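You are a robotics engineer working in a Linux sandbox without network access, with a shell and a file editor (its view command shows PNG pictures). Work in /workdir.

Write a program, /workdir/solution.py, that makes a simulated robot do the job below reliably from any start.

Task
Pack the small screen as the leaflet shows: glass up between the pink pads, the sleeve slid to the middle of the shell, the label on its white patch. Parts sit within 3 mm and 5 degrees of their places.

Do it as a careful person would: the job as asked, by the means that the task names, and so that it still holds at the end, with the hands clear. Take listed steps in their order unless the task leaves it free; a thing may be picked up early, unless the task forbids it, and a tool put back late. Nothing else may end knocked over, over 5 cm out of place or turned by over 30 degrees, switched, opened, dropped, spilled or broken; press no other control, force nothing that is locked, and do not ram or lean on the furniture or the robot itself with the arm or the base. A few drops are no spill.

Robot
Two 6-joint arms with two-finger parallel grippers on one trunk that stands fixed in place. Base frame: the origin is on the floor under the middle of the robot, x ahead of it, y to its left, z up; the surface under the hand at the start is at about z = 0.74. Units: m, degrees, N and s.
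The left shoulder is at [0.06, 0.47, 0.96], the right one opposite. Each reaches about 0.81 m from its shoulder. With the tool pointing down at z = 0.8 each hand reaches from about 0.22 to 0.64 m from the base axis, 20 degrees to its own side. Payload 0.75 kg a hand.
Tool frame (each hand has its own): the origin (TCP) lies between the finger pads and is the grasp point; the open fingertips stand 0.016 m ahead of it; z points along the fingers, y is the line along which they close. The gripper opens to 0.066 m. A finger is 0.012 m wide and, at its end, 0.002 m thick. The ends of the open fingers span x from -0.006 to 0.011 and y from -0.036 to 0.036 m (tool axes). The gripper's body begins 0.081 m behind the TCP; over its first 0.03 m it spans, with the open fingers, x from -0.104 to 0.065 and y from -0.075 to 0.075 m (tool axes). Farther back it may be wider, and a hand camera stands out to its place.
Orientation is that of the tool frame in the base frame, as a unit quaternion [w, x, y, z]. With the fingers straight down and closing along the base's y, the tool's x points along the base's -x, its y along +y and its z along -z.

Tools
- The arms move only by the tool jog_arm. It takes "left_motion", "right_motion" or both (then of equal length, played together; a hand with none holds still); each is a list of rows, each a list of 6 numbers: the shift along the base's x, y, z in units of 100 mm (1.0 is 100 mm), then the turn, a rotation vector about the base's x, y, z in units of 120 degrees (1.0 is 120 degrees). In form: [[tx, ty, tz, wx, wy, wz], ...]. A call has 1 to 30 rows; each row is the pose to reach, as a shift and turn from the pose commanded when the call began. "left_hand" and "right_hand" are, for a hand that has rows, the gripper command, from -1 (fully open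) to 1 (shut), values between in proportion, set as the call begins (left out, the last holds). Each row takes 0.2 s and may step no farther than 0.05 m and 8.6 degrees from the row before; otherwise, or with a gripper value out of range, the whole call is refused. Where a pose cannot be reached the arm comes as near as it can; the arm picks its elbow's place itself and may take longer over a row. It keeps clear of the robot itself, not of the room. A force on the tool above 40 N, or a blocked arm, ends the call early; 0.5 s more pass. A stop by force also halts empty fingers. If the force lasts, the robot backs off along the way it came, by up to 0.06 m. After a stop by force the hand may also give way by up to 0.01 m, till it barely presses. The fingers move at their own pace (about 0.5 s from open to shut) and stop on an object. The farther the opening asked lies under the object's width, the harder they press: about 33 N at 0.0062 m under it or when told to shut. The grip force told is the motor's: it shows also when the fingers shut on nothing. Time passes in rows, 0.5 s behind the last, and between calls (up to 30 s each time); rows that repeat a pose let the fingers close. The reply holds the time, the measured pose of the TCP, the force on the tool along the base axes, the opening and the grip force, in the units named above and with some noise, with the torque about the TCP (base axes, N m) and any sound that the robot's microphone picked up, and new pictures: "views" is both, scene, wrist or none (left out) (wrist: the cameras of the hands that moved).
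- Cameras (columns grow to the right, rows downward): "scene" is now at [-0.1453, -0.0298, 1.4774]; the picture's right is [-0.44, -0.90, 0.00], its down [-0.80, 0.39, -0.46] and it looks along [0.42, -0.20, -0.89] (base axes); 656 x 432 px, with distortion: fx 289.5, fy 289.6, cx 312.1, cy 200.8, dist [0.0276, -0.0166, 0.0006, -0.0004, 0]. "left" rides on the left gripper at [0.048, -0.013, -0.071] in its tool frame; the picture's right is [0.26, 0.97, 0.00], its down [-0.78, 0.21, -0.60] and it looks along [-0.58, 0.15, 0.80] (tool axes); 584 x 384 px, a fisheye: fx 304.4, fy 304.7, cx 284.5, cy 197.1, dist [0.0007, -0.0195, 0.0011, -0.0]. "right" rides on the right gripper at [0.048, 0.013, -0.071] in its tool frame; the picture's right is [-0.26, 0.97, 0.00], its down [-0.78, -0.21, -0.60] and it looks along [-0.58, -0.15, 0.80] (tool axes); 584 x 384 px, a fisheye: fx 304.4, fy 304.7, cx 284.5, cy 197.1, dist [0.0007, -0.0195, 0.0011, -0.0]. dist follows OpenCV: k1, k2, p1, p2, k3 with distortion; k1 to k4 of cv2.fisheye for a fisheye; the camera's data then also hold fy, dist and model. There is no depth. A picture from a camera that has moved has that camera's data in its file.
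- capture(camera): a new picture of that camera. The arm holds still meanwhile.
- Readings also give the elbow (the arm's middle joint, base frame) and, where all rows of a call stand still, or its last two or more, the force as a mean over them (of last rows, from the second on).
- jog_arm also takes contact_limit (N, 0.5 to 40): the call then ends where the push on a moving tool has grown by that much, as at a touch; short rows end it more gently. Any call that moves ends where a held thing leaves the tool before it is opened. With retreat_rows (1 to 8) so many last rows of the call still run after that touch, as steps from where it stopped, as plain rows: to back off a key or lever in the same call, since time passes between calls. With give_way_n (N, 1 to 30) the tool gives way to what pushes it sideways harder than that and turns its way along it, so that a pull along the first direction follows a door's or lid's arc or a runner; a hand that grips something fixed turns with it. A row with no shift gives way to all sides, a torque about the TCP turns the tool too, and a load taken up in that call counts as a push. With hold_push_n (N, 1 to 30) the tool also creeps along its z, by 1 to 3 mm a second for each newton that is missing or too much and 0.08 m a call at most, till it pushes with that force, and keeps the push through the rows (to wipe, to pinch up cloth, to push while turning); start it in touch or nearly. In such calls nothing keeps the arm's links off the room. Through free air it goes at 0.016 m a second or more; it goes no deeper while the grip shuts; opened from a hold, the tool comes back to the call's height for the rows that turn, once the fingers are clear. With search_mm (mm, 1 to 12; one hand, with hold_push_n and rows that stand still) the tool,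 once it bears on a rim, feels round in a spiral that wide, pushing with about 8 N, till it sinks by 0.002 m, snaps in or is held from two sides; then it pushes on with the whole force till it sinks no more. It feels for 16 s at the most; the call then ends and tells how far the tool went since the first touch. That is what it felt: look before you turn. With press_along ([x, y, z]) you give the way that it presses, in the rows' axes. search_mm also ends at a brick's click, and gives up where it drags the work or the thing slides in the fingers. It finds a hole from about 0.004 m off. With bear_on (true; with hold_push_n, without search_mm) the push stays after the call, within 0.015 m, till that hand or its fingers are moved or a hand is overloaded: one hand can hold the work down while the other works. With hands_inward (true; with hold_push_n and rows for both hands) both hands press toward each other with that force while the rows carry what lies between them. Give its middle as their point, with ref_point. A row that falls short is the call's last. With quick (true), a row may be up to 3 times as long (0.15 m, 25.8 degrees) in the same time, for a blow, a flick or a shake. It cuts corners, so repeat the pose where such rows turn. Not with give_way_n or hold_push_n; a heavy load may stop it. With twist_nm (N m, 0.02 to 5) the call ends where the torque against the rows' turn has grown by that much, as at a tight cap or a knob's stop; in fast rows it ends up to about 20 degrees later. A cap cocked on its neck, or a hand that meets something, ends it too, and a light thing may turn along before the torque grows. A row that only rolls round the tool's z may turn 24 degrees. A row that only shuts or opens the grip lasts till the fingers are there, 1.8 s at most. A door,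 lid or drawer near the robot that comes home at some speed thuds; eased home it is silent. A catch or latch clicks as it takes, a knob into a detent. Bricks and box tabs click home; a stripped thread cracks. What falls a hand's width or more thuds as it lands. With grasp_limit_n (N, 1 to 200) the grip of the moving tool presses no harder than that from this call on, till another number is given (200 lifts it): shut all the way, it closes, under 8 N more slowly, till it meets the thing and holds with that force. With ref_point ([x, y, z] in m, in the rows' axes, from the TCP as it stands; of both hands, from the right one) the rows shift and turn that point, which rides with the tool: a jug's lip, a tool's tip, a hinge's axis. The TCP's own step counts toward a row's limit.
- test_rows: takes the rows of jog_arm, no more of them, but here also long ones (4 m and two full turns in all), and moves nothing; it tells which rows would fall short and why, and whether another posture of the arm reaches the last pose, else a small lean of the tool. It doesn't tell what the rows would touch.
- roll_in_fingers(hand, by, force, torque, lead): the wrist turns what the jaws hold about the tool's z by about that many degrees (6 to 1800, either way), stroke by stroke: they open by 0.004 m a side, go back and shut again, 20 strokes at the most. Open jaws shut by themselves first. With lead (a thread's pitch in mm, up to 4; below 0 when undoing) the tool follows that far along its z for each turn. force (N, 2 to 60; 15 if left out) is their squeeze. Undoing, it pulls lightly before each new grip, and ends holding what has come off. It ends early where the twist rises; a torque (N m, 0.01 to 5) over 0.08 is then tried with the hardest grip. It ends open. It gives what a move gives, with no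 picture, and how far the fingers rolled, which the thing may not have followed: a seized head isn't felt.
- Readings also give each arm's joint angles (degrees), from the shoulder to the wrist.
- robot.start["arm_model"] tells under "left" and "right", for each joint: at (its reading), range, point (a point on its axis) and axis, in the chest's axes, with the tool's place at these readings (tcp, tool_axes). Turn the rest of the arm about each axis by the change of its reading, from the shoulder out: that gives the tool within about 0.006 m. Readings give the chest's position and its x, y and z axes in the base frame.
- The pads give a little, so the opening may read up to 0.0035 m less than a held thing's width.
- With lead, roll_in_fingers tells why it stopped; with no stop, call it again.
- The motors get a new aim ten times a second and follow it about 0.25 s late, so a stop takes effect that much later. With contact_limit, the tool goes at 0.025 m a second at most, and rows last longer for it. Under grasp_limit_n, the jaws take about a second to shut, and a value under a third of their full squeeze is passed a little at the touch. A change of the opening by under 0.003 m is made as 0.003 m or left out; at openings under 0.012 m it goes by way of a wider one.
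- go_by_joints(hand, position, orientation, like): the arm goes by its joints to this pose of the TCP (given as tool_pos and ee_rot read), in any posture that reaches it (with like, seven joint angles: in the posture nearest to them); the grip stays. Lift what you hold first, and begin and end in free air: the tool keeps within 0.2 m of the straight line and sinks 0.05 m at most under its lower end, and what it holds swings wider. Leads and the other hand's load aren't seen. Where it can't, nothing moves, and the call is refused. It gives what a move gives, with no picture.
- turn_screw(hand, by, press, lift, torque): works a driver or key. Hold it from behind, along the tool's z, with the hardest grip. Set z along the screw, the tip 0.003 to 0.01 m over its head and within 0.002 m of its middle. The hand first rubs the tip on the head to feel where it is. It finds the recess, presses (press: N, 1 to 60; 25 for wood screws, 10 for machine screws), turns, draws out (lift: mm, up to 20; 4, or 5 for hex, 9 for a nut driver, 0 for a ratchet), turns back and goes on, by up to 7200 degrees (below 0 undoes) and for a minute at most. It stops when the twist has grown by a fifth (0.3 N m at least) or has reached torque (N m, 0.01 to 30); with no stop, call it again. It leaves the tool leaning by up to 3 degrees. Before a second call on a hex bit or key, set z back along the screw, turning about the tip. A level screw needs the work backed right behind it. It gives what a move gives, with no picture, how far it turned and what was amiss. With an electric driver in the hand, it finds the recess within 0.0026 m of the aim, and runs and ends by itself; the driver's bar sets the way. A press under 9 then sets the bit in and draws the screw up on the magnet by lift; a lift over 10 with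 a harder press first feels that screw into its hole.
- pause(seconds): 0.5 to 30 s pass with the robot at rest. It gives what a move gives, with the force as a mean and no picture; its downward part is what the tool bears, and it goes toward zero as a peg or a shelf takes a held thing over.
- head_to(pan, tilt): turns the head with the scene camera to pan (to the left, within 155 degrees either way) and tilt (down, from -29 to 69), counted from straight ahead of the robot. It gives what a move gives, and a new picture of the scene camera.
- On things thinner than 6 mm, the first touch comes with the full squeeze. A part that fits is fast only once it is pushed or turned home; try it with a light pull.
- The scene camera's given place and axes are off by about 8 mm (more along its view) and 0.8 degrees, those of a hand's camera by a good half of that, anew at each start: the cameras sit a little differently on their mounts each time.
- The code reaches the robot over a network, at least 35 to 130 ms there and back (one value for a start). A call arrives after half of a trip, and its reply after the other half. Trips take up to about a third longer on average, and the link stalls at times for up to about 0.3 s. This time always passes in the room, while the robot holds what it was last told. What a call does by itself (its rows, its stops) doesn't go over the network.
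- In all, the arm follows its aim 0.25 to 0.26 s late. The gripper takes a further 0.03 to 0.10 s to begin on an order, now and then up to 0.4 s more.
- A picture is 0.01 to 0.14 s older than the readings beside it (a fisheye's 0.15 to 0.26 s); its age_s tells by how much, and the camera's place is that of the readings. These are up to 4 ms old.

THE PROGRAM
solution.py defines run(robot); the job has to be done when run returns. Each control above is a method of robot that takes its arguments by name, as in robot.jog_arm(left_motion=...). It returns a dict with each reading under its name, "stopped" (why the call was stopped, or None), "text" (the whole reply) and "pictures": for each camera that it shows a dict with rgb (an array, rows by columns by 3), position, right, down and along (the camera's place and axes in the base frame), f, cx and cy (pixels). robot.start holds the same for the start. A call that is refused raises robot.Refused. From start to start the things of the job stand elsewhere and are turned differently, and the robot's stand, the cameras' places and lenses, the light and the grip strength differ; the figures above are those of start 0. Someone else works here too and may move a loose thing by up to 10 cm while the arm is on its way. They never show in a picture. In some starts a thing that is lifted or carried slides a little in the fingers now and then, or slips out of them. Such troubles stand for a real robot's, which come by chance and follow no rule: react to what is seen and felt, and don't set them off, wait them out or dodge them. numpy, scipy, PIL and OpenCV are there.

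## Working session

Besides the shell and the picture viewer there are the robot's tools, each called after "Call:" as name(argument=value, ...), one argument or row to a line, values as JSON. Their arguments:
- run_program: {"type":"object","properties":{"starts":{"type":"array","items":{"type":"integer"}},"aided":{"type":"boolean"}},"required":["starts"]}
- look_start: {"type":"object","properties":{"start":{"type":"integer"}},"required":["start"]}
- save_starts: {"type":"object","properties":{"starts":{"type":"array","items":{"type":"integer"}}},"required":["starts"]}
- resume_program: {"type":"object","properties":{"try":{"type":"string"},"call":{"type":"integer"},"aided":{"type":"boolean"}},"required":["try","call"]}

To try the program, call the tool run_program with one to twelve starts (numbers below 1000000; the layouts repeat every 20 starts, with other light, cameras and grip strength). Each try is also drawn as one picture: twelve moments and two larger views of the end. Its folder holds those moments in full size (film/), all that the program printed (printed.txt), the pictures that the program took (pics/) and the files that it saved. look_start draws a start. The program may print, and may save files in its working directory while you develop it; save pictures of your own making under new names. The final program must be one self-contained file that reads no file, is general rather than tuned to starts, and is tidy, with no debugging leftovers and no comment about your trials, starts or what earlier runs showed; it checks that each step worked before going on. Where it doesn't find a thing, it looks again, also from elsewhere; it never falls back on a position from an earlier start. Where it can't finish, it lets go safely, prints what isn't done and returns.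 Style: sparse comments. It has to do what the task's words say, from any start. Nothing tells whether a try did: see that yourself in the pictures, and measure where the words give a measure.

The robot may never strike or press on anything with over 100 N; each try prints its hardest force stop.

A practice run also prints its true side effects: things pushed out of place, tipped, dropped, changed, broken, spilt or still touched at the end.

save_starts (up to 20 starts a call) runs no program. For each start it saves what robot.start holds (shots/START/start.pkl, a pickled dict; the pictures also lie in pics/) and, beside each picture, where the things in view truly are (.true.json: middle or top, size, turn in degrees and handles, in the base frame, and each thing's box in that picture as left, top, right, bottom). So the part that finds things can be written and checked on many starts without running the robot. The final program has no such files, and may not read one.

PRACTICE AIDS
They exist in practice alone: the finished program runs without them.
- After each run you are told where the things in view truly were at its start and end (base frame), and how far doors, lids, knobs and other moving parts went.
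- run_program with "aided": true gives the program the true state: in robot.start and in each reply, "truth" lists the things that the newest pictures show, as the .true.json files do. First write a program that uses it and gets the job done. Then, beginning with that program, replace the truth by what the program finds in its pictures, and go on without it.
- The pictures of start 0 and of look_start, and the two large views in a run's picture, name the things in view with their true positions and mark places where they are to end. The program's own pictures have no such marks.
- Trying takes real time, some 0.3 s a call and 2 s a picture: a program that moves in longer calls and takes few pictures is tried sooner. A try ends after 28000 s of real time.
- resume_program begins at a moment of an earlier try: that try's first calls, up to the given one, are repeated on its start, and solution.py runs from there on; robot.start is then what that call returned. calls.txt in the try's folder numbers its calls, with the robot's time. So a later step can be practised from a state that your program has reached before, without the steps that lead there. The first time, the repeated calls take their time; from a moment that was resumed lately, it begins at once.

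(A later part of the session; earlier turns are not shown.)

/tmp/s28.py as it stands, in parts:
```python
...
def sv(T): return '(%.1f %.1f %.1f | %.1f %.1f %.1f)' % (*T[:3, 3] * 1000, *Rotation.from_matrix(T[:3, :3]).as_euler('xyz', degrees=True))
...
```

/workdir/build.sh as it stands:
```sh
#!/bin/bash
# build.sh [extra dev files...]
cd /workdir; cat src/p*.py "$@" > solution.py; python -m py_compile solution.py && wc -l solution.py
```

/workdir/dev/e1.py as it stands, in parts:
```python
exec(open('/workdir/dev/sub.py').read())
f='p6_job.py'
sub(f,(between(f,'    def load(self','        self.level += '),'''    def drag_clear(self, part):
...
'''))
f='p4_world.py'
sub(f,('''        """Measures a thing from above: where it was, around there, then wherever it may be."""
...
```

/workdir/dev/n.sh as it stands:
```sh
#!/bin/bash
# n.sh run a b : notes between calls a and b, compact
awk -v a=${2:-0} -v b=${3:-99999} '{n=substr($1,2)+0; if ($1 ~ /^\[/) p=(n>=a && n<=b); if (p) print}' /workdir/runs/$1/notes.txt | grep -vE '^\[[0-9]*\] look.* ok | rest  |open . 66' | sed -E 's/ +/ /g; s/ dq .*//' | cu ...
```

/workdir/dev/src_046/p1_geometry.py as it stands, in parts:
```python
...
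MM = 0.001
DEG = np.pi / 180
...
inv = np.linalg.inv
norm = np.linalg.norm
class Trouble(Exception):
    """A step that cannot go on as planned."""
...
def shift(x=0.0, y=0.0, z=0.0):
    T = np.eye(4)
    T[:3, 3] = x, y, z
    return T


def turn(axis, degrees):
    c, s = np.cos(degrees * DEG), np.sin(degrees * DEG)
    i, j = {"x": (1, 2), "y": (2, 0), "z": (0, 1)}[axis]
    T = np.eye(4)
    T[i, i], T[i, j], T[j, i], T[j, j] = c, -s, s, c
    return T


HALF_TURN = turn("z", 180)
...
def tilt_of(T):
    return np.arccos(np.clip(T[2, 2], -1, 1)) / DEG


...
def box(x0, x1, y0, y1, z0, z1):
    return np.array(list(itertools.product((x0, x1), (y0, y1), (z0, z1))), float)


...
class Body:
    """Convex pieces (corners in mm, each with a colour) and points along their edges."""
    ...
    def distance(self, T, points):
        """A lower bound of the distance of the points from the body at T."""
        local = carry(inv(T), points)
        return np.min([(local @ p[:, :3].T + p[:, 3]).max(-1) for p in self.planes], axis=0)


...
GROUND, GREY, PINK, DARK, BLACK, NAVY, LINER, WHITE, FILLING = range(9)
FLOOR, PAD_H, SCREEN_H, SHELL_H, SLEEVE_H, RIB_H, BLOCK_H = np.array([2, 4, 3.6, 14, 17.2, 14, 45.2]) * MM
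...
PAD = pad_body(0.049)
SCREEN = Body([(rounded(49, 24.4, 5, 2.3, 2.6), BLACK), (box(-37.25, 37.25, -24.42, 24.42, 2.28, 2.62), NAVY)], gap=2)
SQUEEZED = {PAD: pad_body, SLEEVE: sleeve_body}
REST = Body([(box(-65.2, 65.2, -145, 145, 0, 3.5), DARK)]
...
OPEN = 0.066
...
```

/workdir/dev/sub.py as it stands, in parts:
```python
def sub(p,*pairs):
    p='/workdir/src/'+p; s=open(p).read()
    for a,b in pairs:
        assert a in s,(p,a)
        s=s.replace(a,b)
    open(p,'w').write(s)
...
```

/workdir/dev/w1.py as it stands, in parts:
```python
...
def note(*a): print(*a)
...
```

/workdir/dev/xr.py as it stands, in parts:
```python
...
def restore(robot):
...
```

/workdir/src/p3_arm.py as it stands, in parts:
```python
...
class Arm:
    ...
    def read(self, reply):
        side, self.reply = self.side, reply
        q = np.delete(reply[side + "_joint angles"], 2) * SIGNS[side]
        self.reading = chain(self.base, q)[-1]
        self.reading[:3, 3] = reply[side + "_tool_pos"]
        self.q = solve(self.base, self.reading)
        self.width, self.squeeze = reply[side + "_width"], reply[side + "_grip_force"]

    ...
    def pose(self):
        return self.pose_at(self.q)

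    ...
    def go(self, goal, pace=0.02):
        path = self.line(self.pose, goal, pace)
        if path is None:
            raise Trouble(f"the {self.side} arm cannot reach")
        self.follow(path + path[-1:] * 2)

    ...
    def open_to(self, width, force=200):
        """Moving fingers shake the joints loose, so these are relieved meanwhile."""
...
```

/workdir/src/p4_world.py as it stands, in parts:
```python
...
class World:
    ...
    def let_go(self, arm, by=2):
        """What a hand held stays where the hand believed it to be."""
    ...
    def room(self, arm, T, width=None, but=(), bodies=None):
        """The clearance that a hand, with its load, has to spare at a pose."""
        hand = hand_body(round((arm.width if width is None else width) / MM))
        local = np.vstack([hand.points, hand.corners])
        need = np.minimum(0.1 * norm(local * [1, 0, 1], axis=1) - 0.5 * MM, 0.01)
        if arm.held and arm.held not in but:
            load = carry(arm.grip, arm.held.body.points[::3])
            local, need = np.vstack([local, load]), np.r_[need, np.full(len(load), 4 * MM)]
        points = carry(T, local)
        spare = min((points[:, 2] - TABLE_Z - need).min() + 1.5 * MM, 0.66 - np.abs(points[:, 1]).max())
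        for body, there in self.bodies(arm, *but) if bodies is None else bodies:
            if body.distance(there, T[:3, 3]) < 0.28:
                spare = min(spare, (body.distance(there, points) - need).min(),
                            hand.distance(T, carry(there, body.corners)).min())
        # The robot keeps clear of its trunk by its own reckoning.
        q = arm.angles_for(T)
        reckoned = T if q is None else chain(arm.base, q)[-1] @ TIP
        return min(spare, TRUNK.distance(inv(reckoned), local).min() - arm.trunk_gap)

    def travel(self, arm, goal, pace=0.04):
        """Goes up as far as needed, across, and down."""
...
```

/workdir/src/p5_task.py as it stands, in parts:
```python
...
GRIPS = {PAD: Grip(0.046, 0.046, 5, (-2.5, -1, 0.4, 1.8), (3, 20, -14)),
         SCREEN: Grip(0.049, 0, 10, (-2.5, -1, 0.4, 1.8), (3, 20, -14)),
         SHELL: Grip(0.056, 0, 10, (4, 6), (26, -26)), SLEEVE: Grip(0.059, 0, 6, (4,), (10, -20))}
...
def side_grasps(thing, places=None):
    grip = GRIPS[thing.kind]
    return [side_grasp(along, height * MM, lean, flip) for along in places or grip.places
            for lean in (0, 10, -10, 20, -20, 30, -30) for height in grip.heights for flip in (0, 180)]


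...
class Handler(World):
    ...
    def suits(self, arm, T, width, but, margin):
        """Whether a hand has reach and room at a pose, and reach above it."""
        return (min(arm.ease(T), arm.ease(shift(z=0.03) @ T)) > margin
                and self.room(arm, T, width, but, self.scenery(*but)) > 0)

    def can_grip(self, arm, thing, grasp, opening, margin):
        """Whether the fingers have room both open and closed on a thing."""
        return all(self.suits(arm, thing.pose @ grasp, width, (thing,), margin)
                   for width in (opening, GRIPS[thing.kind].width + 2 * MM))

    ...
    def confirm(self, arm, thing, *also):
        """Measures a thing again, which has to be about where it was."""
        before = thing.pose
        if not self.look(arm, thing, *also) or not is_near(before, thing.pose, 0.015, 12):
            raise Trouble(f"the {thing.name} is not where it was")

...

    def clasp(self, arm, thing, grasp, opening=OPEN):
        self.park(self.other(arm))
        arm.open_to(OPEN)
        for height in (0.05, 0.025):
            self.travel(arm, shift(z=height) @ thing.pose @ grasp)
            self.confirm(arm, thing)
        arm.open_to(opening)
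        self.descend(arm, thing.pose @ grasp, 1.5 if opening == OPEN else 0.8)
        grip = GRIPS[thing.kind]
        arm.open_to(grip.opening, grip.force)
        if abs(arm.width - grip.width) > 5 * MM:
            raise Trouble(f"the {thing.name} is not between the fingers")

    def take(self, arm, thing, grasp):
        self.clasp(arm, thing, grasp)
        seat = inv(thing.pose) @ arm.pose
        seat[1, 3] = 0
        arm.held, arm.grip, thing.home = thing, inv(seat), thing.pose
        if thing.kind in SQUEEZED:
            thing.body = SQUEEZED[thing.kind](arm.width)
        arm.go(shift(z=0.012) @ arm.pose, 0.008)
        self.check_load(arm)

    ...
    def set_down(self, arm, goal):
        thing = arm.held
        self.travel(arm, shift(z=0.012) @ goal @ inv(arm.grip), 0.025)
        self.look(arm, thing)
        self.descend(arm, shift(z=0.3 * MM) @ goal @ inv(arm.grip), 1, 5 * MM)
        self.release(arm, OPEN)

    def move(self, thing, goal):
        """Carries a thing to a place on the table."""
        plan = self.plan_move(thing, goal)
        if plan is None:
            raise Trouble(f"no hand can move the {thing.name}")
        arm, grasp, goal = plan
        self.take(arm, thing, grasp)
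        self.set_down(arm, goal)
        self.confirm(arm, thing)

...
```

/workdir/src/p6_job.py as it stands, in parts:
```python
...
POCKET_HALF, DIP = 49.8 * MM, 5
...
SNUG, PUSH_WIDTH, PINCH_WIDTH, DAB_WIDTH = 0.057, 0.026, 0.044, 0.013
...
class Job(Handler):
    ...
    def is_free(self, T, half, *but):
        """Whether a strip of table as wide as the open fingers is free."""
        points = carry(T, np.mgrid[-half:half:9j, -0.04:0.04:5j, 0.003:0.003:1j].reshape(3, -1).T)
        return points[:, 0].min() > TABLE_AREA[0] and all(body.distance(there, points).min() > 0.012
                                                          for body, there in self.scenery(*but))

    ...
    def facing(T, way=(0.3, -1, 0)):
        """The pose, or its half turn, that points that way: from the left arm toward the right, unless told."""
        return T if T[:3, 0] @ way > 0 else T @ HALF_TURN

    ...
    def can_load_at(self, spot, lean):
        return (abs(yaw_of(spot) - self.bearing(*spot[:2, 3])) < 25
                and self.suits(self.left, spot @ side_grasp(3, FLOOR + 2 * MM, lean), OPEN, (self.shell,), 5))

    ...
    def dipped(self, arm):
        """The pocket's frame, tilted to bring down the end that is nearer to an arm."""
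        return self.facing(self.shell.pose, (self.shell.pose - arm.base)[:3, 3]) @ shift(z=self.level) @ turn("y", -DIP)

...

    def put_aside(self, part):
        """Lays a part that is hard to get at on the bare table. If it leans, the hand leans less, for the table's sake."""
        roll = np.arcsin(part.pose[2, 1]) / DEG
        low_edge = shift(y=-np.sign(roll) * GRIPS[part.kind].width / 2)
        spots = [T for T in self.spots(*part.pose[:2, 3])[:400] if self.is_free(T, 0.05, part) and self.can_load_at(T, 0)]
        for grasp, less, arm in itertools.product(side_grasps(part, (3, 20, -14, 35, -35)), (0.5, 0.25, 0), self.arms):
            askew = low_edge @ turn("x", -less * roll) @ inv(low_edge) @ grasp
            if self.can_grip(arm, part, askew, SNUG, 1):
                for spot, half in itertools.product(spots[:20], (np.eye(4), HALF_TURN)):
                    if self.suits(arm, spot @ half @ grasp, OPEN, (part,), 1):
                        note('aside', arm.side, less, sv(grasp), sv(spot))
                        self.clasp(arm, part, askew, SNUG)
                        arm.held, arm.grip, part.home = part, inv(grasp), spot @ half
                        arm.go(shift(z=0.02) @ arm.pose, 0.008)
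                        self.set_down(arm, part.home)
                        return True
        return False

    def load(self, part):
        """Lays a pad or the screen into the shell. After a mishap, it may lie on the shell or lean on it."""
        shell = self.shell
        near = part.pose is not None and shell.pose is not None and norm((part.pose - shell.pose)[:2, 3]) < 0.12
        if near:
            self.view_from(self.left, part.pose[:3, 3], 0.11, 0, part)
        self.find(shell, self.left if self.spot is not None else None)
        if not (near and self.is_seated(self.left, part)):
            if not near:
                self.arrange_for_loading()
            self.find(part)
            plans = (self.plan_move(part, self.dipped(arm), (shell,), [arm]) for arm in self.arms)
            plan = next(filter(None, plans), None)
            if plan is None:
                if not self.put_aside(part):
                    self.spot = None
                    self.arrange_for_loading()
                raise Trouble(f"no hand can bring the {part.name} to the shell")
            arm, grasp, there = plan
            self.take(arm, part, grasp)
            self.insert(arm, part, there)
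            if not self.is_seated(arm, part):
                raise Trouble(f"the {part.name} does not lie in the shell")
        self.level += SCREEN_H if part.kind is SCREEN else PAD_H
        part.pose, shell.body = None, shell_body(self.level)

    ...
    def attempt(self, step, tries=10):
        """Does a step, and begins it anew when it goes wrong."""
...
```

View /workdir/v/b.png

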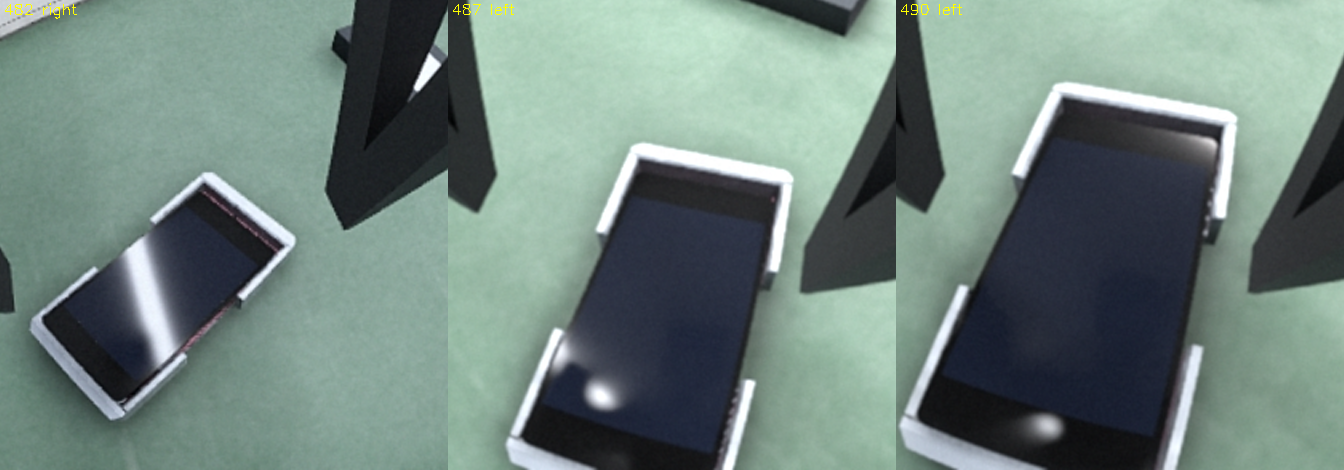

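```bash
cd /workdir/dev; cat > e.py <<'EOF'
exec(open('/workdir/dev/sub.py').read())
s=open('/workdir/src/p6_job.py').read()
a=s.index('    def put_aside(self, part):'); b=s.index('    def load(self, part):')
new='''    def put_aside(self, part):
        """Lays a part that is hard to get at on the bare table. If it leans, the hand leans less, for the table's sake."""
        roll = np.arcsin(part.pose[2, 1]) / DEG
        low_edge = shift(y=-np.sign(roll) * GRIPS[part.kind].width / 2)
        spots = [T @ half for T in self.spots(*part.pose[:2, 3]) if self.is_free(T, 0.05, part) and self.can_load_at(T, 0)
                 for half in (np.eye(4), HALF_TURN)]
        for grasp, less, arm in itertools.product(side_grasps(part, (3, 20, -14, 35, -35)),
                                                  (0.5, 0.6, 0.7, 0.8, 0.35, 0), self.arms):
            askew = low_edge @ turn("x", -less * roll) @ inv(low_edge) @ grasp
            if self.can_grip(arm, part, shift(z=MM) @ askew, SNUG, 1):
                for spot in spots[:80]:
                    if self.suits(arm, spot @ shift(z=3 * MM) @ grasp, OPEN, (part,), 1):
                        note('aside', arm.side, less, sv(grasp), sv(spot))
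                        self.clasp(arm, part, askew, self.landmark(part), SNUG)
                        arm.held, arm.grip, part.home = part, inv(grasp), spot @ shift(z=3 * MM)
                        arm.go(shift(z=0.02) @ arm.pose, 0.008)
                        self.set_down(arm, part.home)
                        return True
        return False

    def landmark(self, part):
        """What to steer by toward a part. In the pocket, its own edges are hard to tell from the walls'."""
        return self.shell if norm((part.pose - self.shell.pose)[:2, 3]) < 8 * MM and tilt_of(part.pose) > 2 else part

'''
open('/workdir/src/p6_job.py','w').write(s[:a]+new+s[b:])
sub('p6_job.py',('self.take(arm, part, grasp)','note("plan", arm.side, sv(grasp), sv(inv(shell.pose) @ part.pose))\n            self.take(arm, part, grasp, self.landmark(part))'))
sub('p5_task.py',
('def clasp(self, arm, thing, grasp, opening=OPEN):','def clasp(self, arm, thing, grasp, landmark, opening=OPEN):'),
('''thing.pose @ grasp)
            self.confirm(arm, thing)''','''thing.pose @ grasp)
            self.confirm(arm, landmark)'''),
('''    def take(self, arm, thing, grasp):
        self.clasp(arm, thing, grasp)''','''    def take(self, arm, thing, grasp, landmark):
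        self.clasp(arm, thing, grasp, landmark)'''),
('self.take(arm, thing, grasp)','self.take(arm, thing, grasp, thing)'))
sub('p1_geometry.py',
('SQUEEZED = {','''# No finger gets under a thin part.
BULKS = dict.fromkeys((PAD, SCREEN), Body([(box(-49, 49, -24.5, 24.5, -20, 3.6), DARK)]))
SQUEEZED = {'''))
sub('p4_world.py',
('''            if body.distance(there, T[:3, 3]) < 0.28:
''','''            body = BULKS.get(body, body)
            if body.distance(there, T[:3, 3]) < 0.28:
'''))
EOF
python e.py
cat > y10.py <<'EOF'
def run(robot):
    w=restore(robot)
    part=next(p for p in w.parts if p.pose is not None)
    drops=list(DROPS); real=Job.insert
    def insert(s,arm,part,there):
        if not drops: return real(s,arm,part,there)
        dx,dy,dz,yaw=drops.pop(0); note('DROP',dx,dy,dz,yaw); print('DROP',dx,dy,dz,yaw,'at',REC.n)
        outward=s.dipped(arm)[:3,0]; F=s.facing(s.shell.pose,outward); half=inv(there)@s.facing(there,outward)
        T=F@shift(dx*MM,dy*MM,SHELL_H+(dz+4.3)*MM)@turn('z',yaw)@turn('y',-DIP)@inv(half)@inv(arm.grip)
        s.travel(arm,T,0.025); s.let_go(arm,50); arm.open_to(OPEN)
        raise Trouble('dropped')
    Job.insert=insert
    try: w.attempt(lambda: w.load(part),len(drops)*3+3); print('done')
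    except Trouble as e: print('gave up',e)
EOF
(echo "DROPS=[(0,-32,10,0),(0,32,10,0),(0,16,9,0),(-3,4,7,0),(-6,0,4,0),(0,58,10,0)]"; cat y10.py) > y11.py
./n.sh 056_start53 100 175 | grep -E "seat|screen" | head; python -c "
import pickle; print(sorted(pickle.load(open('/workdir/runs/056_start53/snaps.pkl','rb'))))"
```

```text
[134] seat first pad share 1.00 1.00/12 1.00/12 1.00/12 1.00/12 1.00/12 1.00/12
[140] l screen q 0.93 n 477 d 202 chi 1.1 inn (-13.7 7.0 4.3 | -0.6 0.5 2.5) (290.3 211.4 754.3 | -0.6 0.4 14.5)
[143] l screen q 0.92 n 372 d 140 chi 0.9 inn (0.1 0.5 0.0 | 0.2 -0.2 0.1) (290.3 211.7 754.2 | -0.5 0.3 14.6)
[146] l screen q 0.86 n 332 d 116 chi 0.7 inn (0.0 -0.2 -0.3 | 0.4 -0.2 0.0) (290.2 211.7 754.1 | -0.3 0.2 14.6)
[153] load screen q 0.91 n 241 inn (-0.6 0.1 0.2 | 0.5 -0.0 -0.0) grip (-2.0 -0.1 -2.2 | 179.8 -0.4 180.0)
[156] load screen q 0.97 n 238 inn (0.0 -0.1 0.1 | 0.1 0.1 0.1) grip (-2.0 -0.0 -2.3 | 179.9 -0.3 179.9)
[159] load screen q 0.97 n 236 inn (-0.0 0.0 -0.0 | 0.0 -0.0 -0.0) grip (-2.0 -0.0 -2.3 | 179.9 -0.3 179.9)
[162] load screen q 0.97 n 237 inn (0.0 0.0 -0.1 | 0.0 -0.1 0.0) grip (-2.0 -0.0 -2.2 | 179.9 -0.4 179.9)
[165] load screen q 0.96 n 235 inn (0.0 -0.3 0.4 | 0.4 0.6 0.3) grip (-2.0 0.2 -2.7 | -179.7 0.2 179.6)
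[27, 32, 36, 40, 44, 47, 52, 55, 58, 71, 83, 88, 91, 94, 105, 134, 137, 140, 143, 146, 156, 182, 185, 188, 191, 194, 205, 225, 230, 235, 241, 244, 258, 266, 272, 277, 283, 297, 308, 311, 317, 325, 331, 345, 348, 354, 359, 365, 368, 393, 399, 403, 405, 428, 432, 475, 479, 484]
```

```bash
cd /workdir/dev; python res.py 056_start53 134 y11.py
```

```text
1914 solution.py
```

Call:
resume_program(
  try="056_start53",
  call=134,
)

```text
start 53: the program ran to its end; ended at 195 s after 9 calls; force stops 0; side effects: none; picture: runs/061_start53/film.png
truly, at the start (base frame, m): moulded screen shell middle [0.377, -0.078, 0.747], turned 12.0 degrees; foam pad middle [0.314, 0.119, 0.756], turned 14.0 degrees; small phone screen middle [0.291, 0.211, 0.756], turned 14.0 degrees; foam pad middle [0.268, 0.304, 0.756], turned 14.0 degrees; card sleeve middle [0.341, -0.24, 0.749], turned -62.0 degrees; sleeve label middle [0.347, -0.413, 0.785], turned -18.0 degrees; label block middle [0.373, -0.421, 0.762], turned -108.0 degrees; ribbed pad rest middle [0.291, 0.211, 0.747], turned -76.0 degrees; sleeve leaflet middle [0.63, -0.057, 0.873], turned -105.0 degrees
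truly, at the end (base frame, m): moulded screen shell middle [0.317, -0.029, 0.747], turned -63.0 degrees; foam pad middle [0.317, -0.029, 0.744], turned -63.0 degrees; small phone screen middle [0.291, 0.211, 0.756], turned 14.0 degrees; foam pad middle [0.268, 0.304, 0.756], turned 14.0 degrees; card sleeve middle [0.341, -0.24, 0.749], turned -62.0 degrees; sleeve label middle [0.347, -0.413, 0.785], turned -18.0 degrees; label block middle [0.373, -0.421, 0.762], turned -108.0 degrees; ribbed pad rest middle [0.291, 0.211, 0.747], turned -76.0 degrees; sleeve leaflet middle [0.63, -0.057, 0.873], turned -105.0 degrees
done
```

```bash
cd /workdir/dev; python res.py 056_start53 137 y11.py
```

```text
1914 solution.py
```

Call:
resume_program(
  try="056_start53",
  call=137,
)

```text
start 53: the program ran to its end; ended at 1162 s after 680 calls; force stops 0; side effects: pack screen is still touched; picture: runs/062_start53/film.png
truly, at the start (base frame, m): moulded screen shell middle [0.377, -0.078, 0.747], turned 12.0 degrees; foam pad middle [0.314, 0.119, 0.756], turned 14.0 degrees; small phone screen middle [0.291, 0.211, 0.756], turned 14.0 degrees; foam pad middle [0.268, 0.304, 0.756], turned 14.0 degrees; card sleeve middle [0.341, -0.24, 0.749], turned -62.0 degrees; sleeve label middle [0.347, -0.413, 0.785], turned -18.0 degrees; label block middle [0.373, -0.421, 0.762], turned -108.0 degrees; ribbed pad rest middle [0.291, 0.211, 0.747], turned -76.0 degrees; sleeve leaflet middle [0.63, -0.057, 0.873], turned -105.0 degrees
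truly, at the end (base frame, m): moulded screen shell middle [0.321, -0.02, 0.747], turned -63.0 degrees; foam pad middle [0.321, -0.021, 0.744], turned -63.0 degrees; small phone screen middle [0.319, -0.02, 0.769], turned -63.0 degrees; foam pad middle [0.268, 0.304, 0.756], turned 14.0 degrees; card sleeve middle [0.341, -0.24, 0.749], turned -62.0 degrees; sleeve label middle [0.347, -0.413, 0.785], turned -18.0 degrees; label block middle [0.373, -0.421, 0.762], turned -108.0 degrees; ribbed pad rest middle [0.291, 0.211, 0.747], turned -76.0 degrees; sleeve leaflet middle [0.63, -0.057, 0.873], turned -105.0 degrees
DROP 0 -32 10 0 at 156
TROUBLE dropped
TROUBLE the left arm was stopped: stopped in row 2 (left hand): the held thing left the tool; the commanded pose is now the measured one
TROUBLE no hand can bring the screen to the shell
TROUBLE the screen is not between the fingers
TROUBLE the screen is not between the fingers
DROP 0 32 10 0 at 341
TROUBLE dropped
TROUBLE the screen is not where it was
TROUBLE the screen is not between the fingers
TROUBLE no hand can bring the screen to the shell
DROP 0 16 9 0 at 502
TROUBLE dropped
TROUBLE no hand can bring the screen to the shell
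DROP -3 4 7 0 at 584
TROUBLE dropped
DROP -6 0 4 0 at 623
TROUBLE dropped
TROUBLE the screen is not between the fingers
TROUBLE the screen is not between the fingers
DROP 0 58 10 0 at 737
TROUBLE dropped
TROUBLE no hand can bring the screen to the shell
(s,arm,part,there)
                         ~~~~^^^^^^^^^^^^^^^^^^
  File "solution.py", line 1356, in insert
    self.refine(arm, shell)
    ~~~~~~~~~~~^^^^^^^^^^^^
  File "solution.py", line 1897, in _refine2
    ok = _refine(s, arm, thing)
  File "solution.py", line 934, in refine
    return fit.quality > 0.7 and self.absorb(arm, thing, fit, 25)
                                 ~~~~~~~~~~~^^^^^^^^^^^^^^^^^^^^^
  File "solution.py", line 1851, in _absorb2
    before = thing.pose; cam = arm.pose @ arm.camera; m = cam @ fit.T @ from_twist(fit.rest)
                                                                                   ^^^^^^^^
AttributeError: 'Fit' object has no attribute 'rest'
```

```bash
cd /workdir/dev; ./n.sh 062_start53 150 900 | grep -E "DROP|TROUBLE|aside|plan|sink|open . (0|46)|MISSING|seat| load|settle . [12][0-9]" | cut -c1-120 | head -120
```

```text
[151] sink l 2 off -1.2 moved (1.7 2.9 4.5 | -0.8 0.4 -0.0)
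[153] open l 0.0 -> 48.3 f 8.6 moved [ 0.25 -0.97 0.3 ]
[156] load screen q 0.85 n 230 inn (0.1 0.0 0.5 | -0.2 -0.1 0.1) grip (-4.8 0.0 -3.8 | 178.9 -0.7 -179.8)
[156] DROP 0 -32 10 0
[158] TROUBLE dropped
[169] seat screen share 0.15 0.82/11 1.00/6 0.34/12 1.00/10 0.00/7 1.00/12
[174] aside left 0.5 (-3.0 0.0 0.4 | 180.0 0.0 180.0) (400.0 10.0 740.0 | 0.0 0.0 -53.5)
[192] sink l 4 off 0.7 moved (0.8 -1.0 3.0 | 0.2 0.2 0.0)
[194] open l 0.0 -> 47.7 f 9.4 moved [ 0.74 -1.14 0.84]
[197] TROUBLE the left arm was stopped: stopped in row 2 (left hand): the held thing left the tool; the commanded pose i
[210] seat screen share 0.17 1.00/11 1.00/6 0.34/12 1.00/10 0.00/6 1.00/12
[215] aside left 0.5 (-3.0 0.0 0.4 | 180.0 0.0 180.0) (400.0 10.0 740.0 | 0.0 0.0 -53.5)
[232] sink l 4 off 0.6 moved (-0.9 -0.4 2.4 | 0.0 -0.4 0.1)
[234] open l 0.0 -> 47.8 f 9.5 moved [-0.32 0.26 -0.3 ]
[240] load screen q 0.24 n 331 inn (-1.4 0.9 4.7 | 4.1 0.1 0.0) grip (-1.6 -1.2 -4.2 | -175.9 0.1 180.0)
[246] sink l 4 off 2.0 moved (0.8 0.0 2.2 | 0.0 0.4 -0.0)
[248] TROUBLE no hand can bring the screen to the shell
[260] seat screen share 0.00 1.00/10 1.00/6 1.00/12 1.00/9 1.00/6 1.00/12
[263] plan left (-3.0 0.0 0.4 | 180.0 0.0 180.0) (3.2 85.9 -0.2 | 0.2 0.4 8.8)
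[276] sink l 3 off 0.6 moved (-1.6 -0.1 1.2 | 0.0 -0.3 0.0)
[278] open l 0.0 -> 1.6 f 0.1 moved [ 0.46 -1.48 2.67]
[278] TROUBLE the screen is not between the fingers
[289] seat screen share 0.00 1.00/10 1.00/6 1.00/12 1.00/10 1.00/6 1.00/12
[292] plan left (-3.0 0.0 -1.0 | 180.0 0.0 180.0) (3.0 85.8 -0.1 | 0.2 0.5 9.0)
[305] sink l 4 off 1.1 moved (-1.0 0.3 1.8 | -0.1 0.3 0.0)
[307] open l 0.0 -> 15.7 f 0.1 moved [ 2.04 -2.59 4.72]
[307] TROUBLE the screen is not between the fingers
[319] seat screen share 0.00 1.00/11 1.00/6 1.00/12 1.00/9 1.00/7 1.00/12
[322] plan left (-3.0 0.0 -1.0 | 180.0 0.0 180.0) (3.0 85.7 0.0 | 0.2 0.5 9.0)
[336] sink l 4 off 0.6 moved (-1.0 0.7 3.7 | -0.2 -0.3 0.1)
[338] open l 0.0 -> 48.3 f 8.8 moved [-0.66 -0.65 0.95]
[341] load screen q 0.97 n 243 inn (1.4 0.0 0.2 | -0.4 -0.4 0.2) grip (-1.0 -0.0 0.4 | 179.8 -0.1 179.9)
[341] DROP 0 32 10 0
[344] TROUBLE dropped
[354] seat screen share 0.11 1.00/11 1.00/6 1.00/12 0.00/9 1.00/7 0.00/12
[359] plan left (-3.0 0.0 -2.5 | 180.0 0.0 180.0) (-1.3 34.2 10.0 | -13.0 0.4 0.1)
[364] look left ['screen'] MISSING q 0.61 n 247 (346.5 -7.2 801.0 | -167.0 -0.3 117.1)
[364] TROUBLE the screen is not where it was
[374] seat screen share 0.12 1.00/11 1.00/6 1.00/12 0.00/9 1.00/7 0.00/12
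[379] plan left (-3.0 0.0 -2.5 | 180.0 0.0 180.0) (-1.2 34.0 10.0 | -13.3 0.2 0.1)
[414] settle l 25 off (-3.1 -0.1 -4.1 | 1.8 -2.1 -0.7)
[418] sink l 4 off 8.5 moved (-1.1 0.5 -2.2 | 3.4 1.5 -1.4)
[420] open l 0.0 -> 0.0 f 24.1 moved [ 1.12 2.23 -3.01]
[420] TROUBLE the screen is not between the fingers
[432] seat screen share 0.11 1.00/11 1.00/6 1.00/12 0.00/9 1.00/8 0.00/12
[438] aside left 0.5 (-3.0 0.0 0.4 | 180.0 0.0 180.0) (420.0 30.0 740.0 | 0.0 0.0 -50.7)
[454] sink l 4 off 0.7 moved (0.5 1.3 2.7 | -0.1 -0.1 -0.1)
[456] open l 0.0 -> 47.8 f 7.8 moved [-0.56 0.33 0.53]
[461] load screen q 0.98 n 282 inn (0.8 -0.2 4.5 | -12.1 -0.7 0.1) grip (-3.9 1.1 -4.0 | 167.9 -0.7 -180.0)
[466] sink l 4 off 6.0 moved (0.2 0.2 0.9 | -0.2 0.7 -0.0)
[468] TROUBLE no hand can bring the screen to the shell
[479] seat screen share 0.00 1.00/11 1.00/6 1.00/12 1.00/10 1.00/7 1.00/12
[482] plan left (-3.0 0.0 -1.0 | 180.0 0.0 180.0) (-1.9 119.5 0.2 | 0.2 0.5 12.1)
[497] sink l 4 off 0.8 moved (0.2 0.0 2.5 | -0.1 0.3 -0.2)
[499] open l 0.0 -> 48.3 f 8.6 moved [-0.19 -0.44 0.3 ]
[502] load screen q 0.97 n 238 inn (-0.5 0.0 0.4 | -0.0 -0.0 0.1) grip (-1.7 -0.0 -0.3 | -180.0 -0.6 180.0)
[502] DROP 0 16 9 0
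[505] TROUBLE dropped
[515] seat screen share 0.67 1.00/11 1.00/7 1.00/12 0.00/9 0.99/6 0.42/12
[521] aside left 0.7 (-3.0 0.0 0.4 | 180.0 0.0 180.0) (400.0 10.0 740.0 | 0.0 0.0 -53.5)
[537] sink l 3 off -0.0 moved (1.6 -0.7 4.9 | -0.0 0.7 0.0)
[539] open l 0.0 -> 48.2 f 8.0 moved [ 0.33 -0.08 0.39]
[544] load screen q 0.88 n 230 inn (-1.7 0.3 4.1 | 7.7 -0.8 0.3) grip (-1.3 -0.8 -3.6 | -172.3 -0.8 179.6)
[552] sink l 4 off 3.4 moved (0.8 -0.4 0.3 | 0.2 1.0 0.1)
[554] TROUBLE no hand can bring the screen to the shell
[564] seat screen share 0.00 1.00/11 1.00/6 1.00/12 1.00/10 1.00/6 1.00/12
[567] plan left (-3.0 0.0 -1.0 | 180.0 0.0 180.0) (8.1 85.8 0.2 | 0.2 0.5 9.4)
[579] sink l 4 off 1.1 moved (0.4 0.2 2.2 | -0.1 0.3 0.1)
[581] open l 0.0 -> 48.3 f 9.1 moved [ 0.47 -0.83 2.43]
[584] load screen q 0.96 n 243 inn (-0.3 0.0 2.1 | -0.1 -0.1 0.0) grip (-0.9 -0.0 0.5 | 179.8 -0.7 179.8)
[584] DROP -3 4 7 0
[587] TROUBLE dropped
[598] seat screen share 0.86 1.00/11 1.00/7 1.00/12 0.00/8 1.00/7 0.46/12
[604] plan left (-3.0 0.0 0.4 | 180.0 0.0 180.0) (-0.2 4.9 10.9 | 8.6 -0.3 0.3)
[618] sink l 3 off -0.1 moved (-0.1 0.0 3.8 | -0.2 0.3 0.0)
[620] open l 0.0 -> 48.3 f 8.8 moved [ 0.8 -1.05 -0.14]
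[623] load screen q 0.84 n 232 inn (-0.1 0.1 0.0 | 0.7 0.4 -0.5) grip (0.1 -0.1 0.0 | -179.4 0.3 -179.8)
[623] DROP -6 0 4 0
[627] TROUBLE dropped
[632] look left ['screen'] MISSING q 0.64 n 402 (278.3 -17.9 876.1 | -179.9 0.1 179.4)
[639] seat screen share 0.93 0.00/11 1.00/6 0.79/12 1.00/9 1.00/6 1.00/12
[644] look right ['screen'] MISSING q 0.43 n 285 (276.8 -16.5 876.2 | -179.9 0.0 179.9)
[647] plan left (-3.0 0.0 -2.5 | 180.0 0.0 180.0) (-1.0 -4.0 24.7 | -5.7 -1.6 -0.3)
[662] sink l 4 off 0.8 moved (1.4 0.1 3.2 | 0.0 0.5 0.2)
[664] open l 0.0 -> 12.2 f 0.0 moved [ 0.51 -1.46 1.31]
[664] TROUBLE the screen is not between the fingers
[669] look left ['screen'] MISSING q 0.65 n 364 (274.7 -22.3 876.1 | -179.8 -0.2 179.3)
[677] seat screen share 0.93 0.00/11 1.00/5 0.74/12 1.00/10 1.00/7 1.00/12
[682] plan left (-3.0 0.0 -2.5 | 180.0 0.0 180.0) (-1.9 -2.5 16.5 | 0.2 0.2 0.0)
[700] sink l 2 off 0.2 moved (-0.1 0.0 1.5 | -0.0 -0.2 0.3)
[702] open l 0.0 -> 11.5 f 0.0 moved [-0.08 0.96 0.63]
[702] TROUBLE the screen is not between the fingers
[715] seat screen share 0.91 0.01/11 1.00/6 1.00/12 0.97/9 1.00/7 1.00/12
[720] plan left (-3.0 0.0 -2.5 | 180.0 0.0 180.0) (-1.7 -2.2 16.2 | -0.4 1.6 0.6)
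[732] sink l 3 off -1.3 moved (1.9 -0.4 4.7 | 0.1 0.8 -0.0)
[734] open l 0.0 -> 48.3 f 8.7 moved [ 1.15 -2.53 0.82]
[737] load screen q 0.29 n 275 inn (1.5 0.1 0.1 | 0.2 -1.4 -0.1) grip (-4.4 -0.1 -3.0 | -179.8 -2.0 179.9)
[737] DROP 0 58 10 0
[741] TROUBLE dropped
[752] seat screen share 0.00 1.00/11 1.00/7 1.00/12 1.00/9 1.00/7 1.00/12
[755] aside left 0.5 (-3.0 0.0 -1.0 | 180.0 0.0 180.0) (420.0 30.0 740.0 | 0.0 0.0 -50.7)
[768] sink l 4 off 0.9 moved (0.6 0.2 3.6 | -0.1 0.1 0.0)
[770] open l 0.0 -> 48.3 f 8.6 moved [-1.36 0.95 0.67]
[774] load screen q 0.97 n 244 inn (-0.6 0.0 -0.6 | 0.1 -0.2 0.0) grip (-2.4 -0.0 -0.4 | -179.9 -0.2 180.0)
[779] sink l 2 off -1.0 moved (2.9 -0.1 7.5 | 0.0 0.7 0.0)
[781] TROUBLE no hand can bring the screen to the shell
[791] seat screen share 0.00 1.00/11 1.00/6 1.00/12 1.00/10 1.00/6 1.00/12
[794] plan left (-3.0 0.0 0.4 | 180.0 0.0 180.0) (1.4 112.7 -0.2 | 0.1 0.3 11.9)
[805] sink l 1 off -0.4 moved (1.6 -0.2 3.7 | 0.0 0.7 0.1)
[807] open l 0.0 -> 48.3 f 8.8 moved [ 0.87 -0.56 1.16]
[810] load screen q 0.97 n 249 inn (0.4 0.0 0.6 | -0.2 -0.0 -0.0) grip (-2.1 -0.0 0.6 | 179.7 -0.4 180.0)
[814] load screen q 0.91 n 248 inn (0.0 -0.0 -0.1 | 0.1 -0.2 -0.1) grip (-2.2 -0.0 0.8 | 179.8 -0.6 -180.0)
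[817] load screen q 0.92 n 250 inn (-0.0 0.0 0.0 | -0.1 0.0 0.0) grip (-2.1 -0.0 0.8 | 179.7 -0.6 -180.0)
 File "solution.py", line 1417, in load
```

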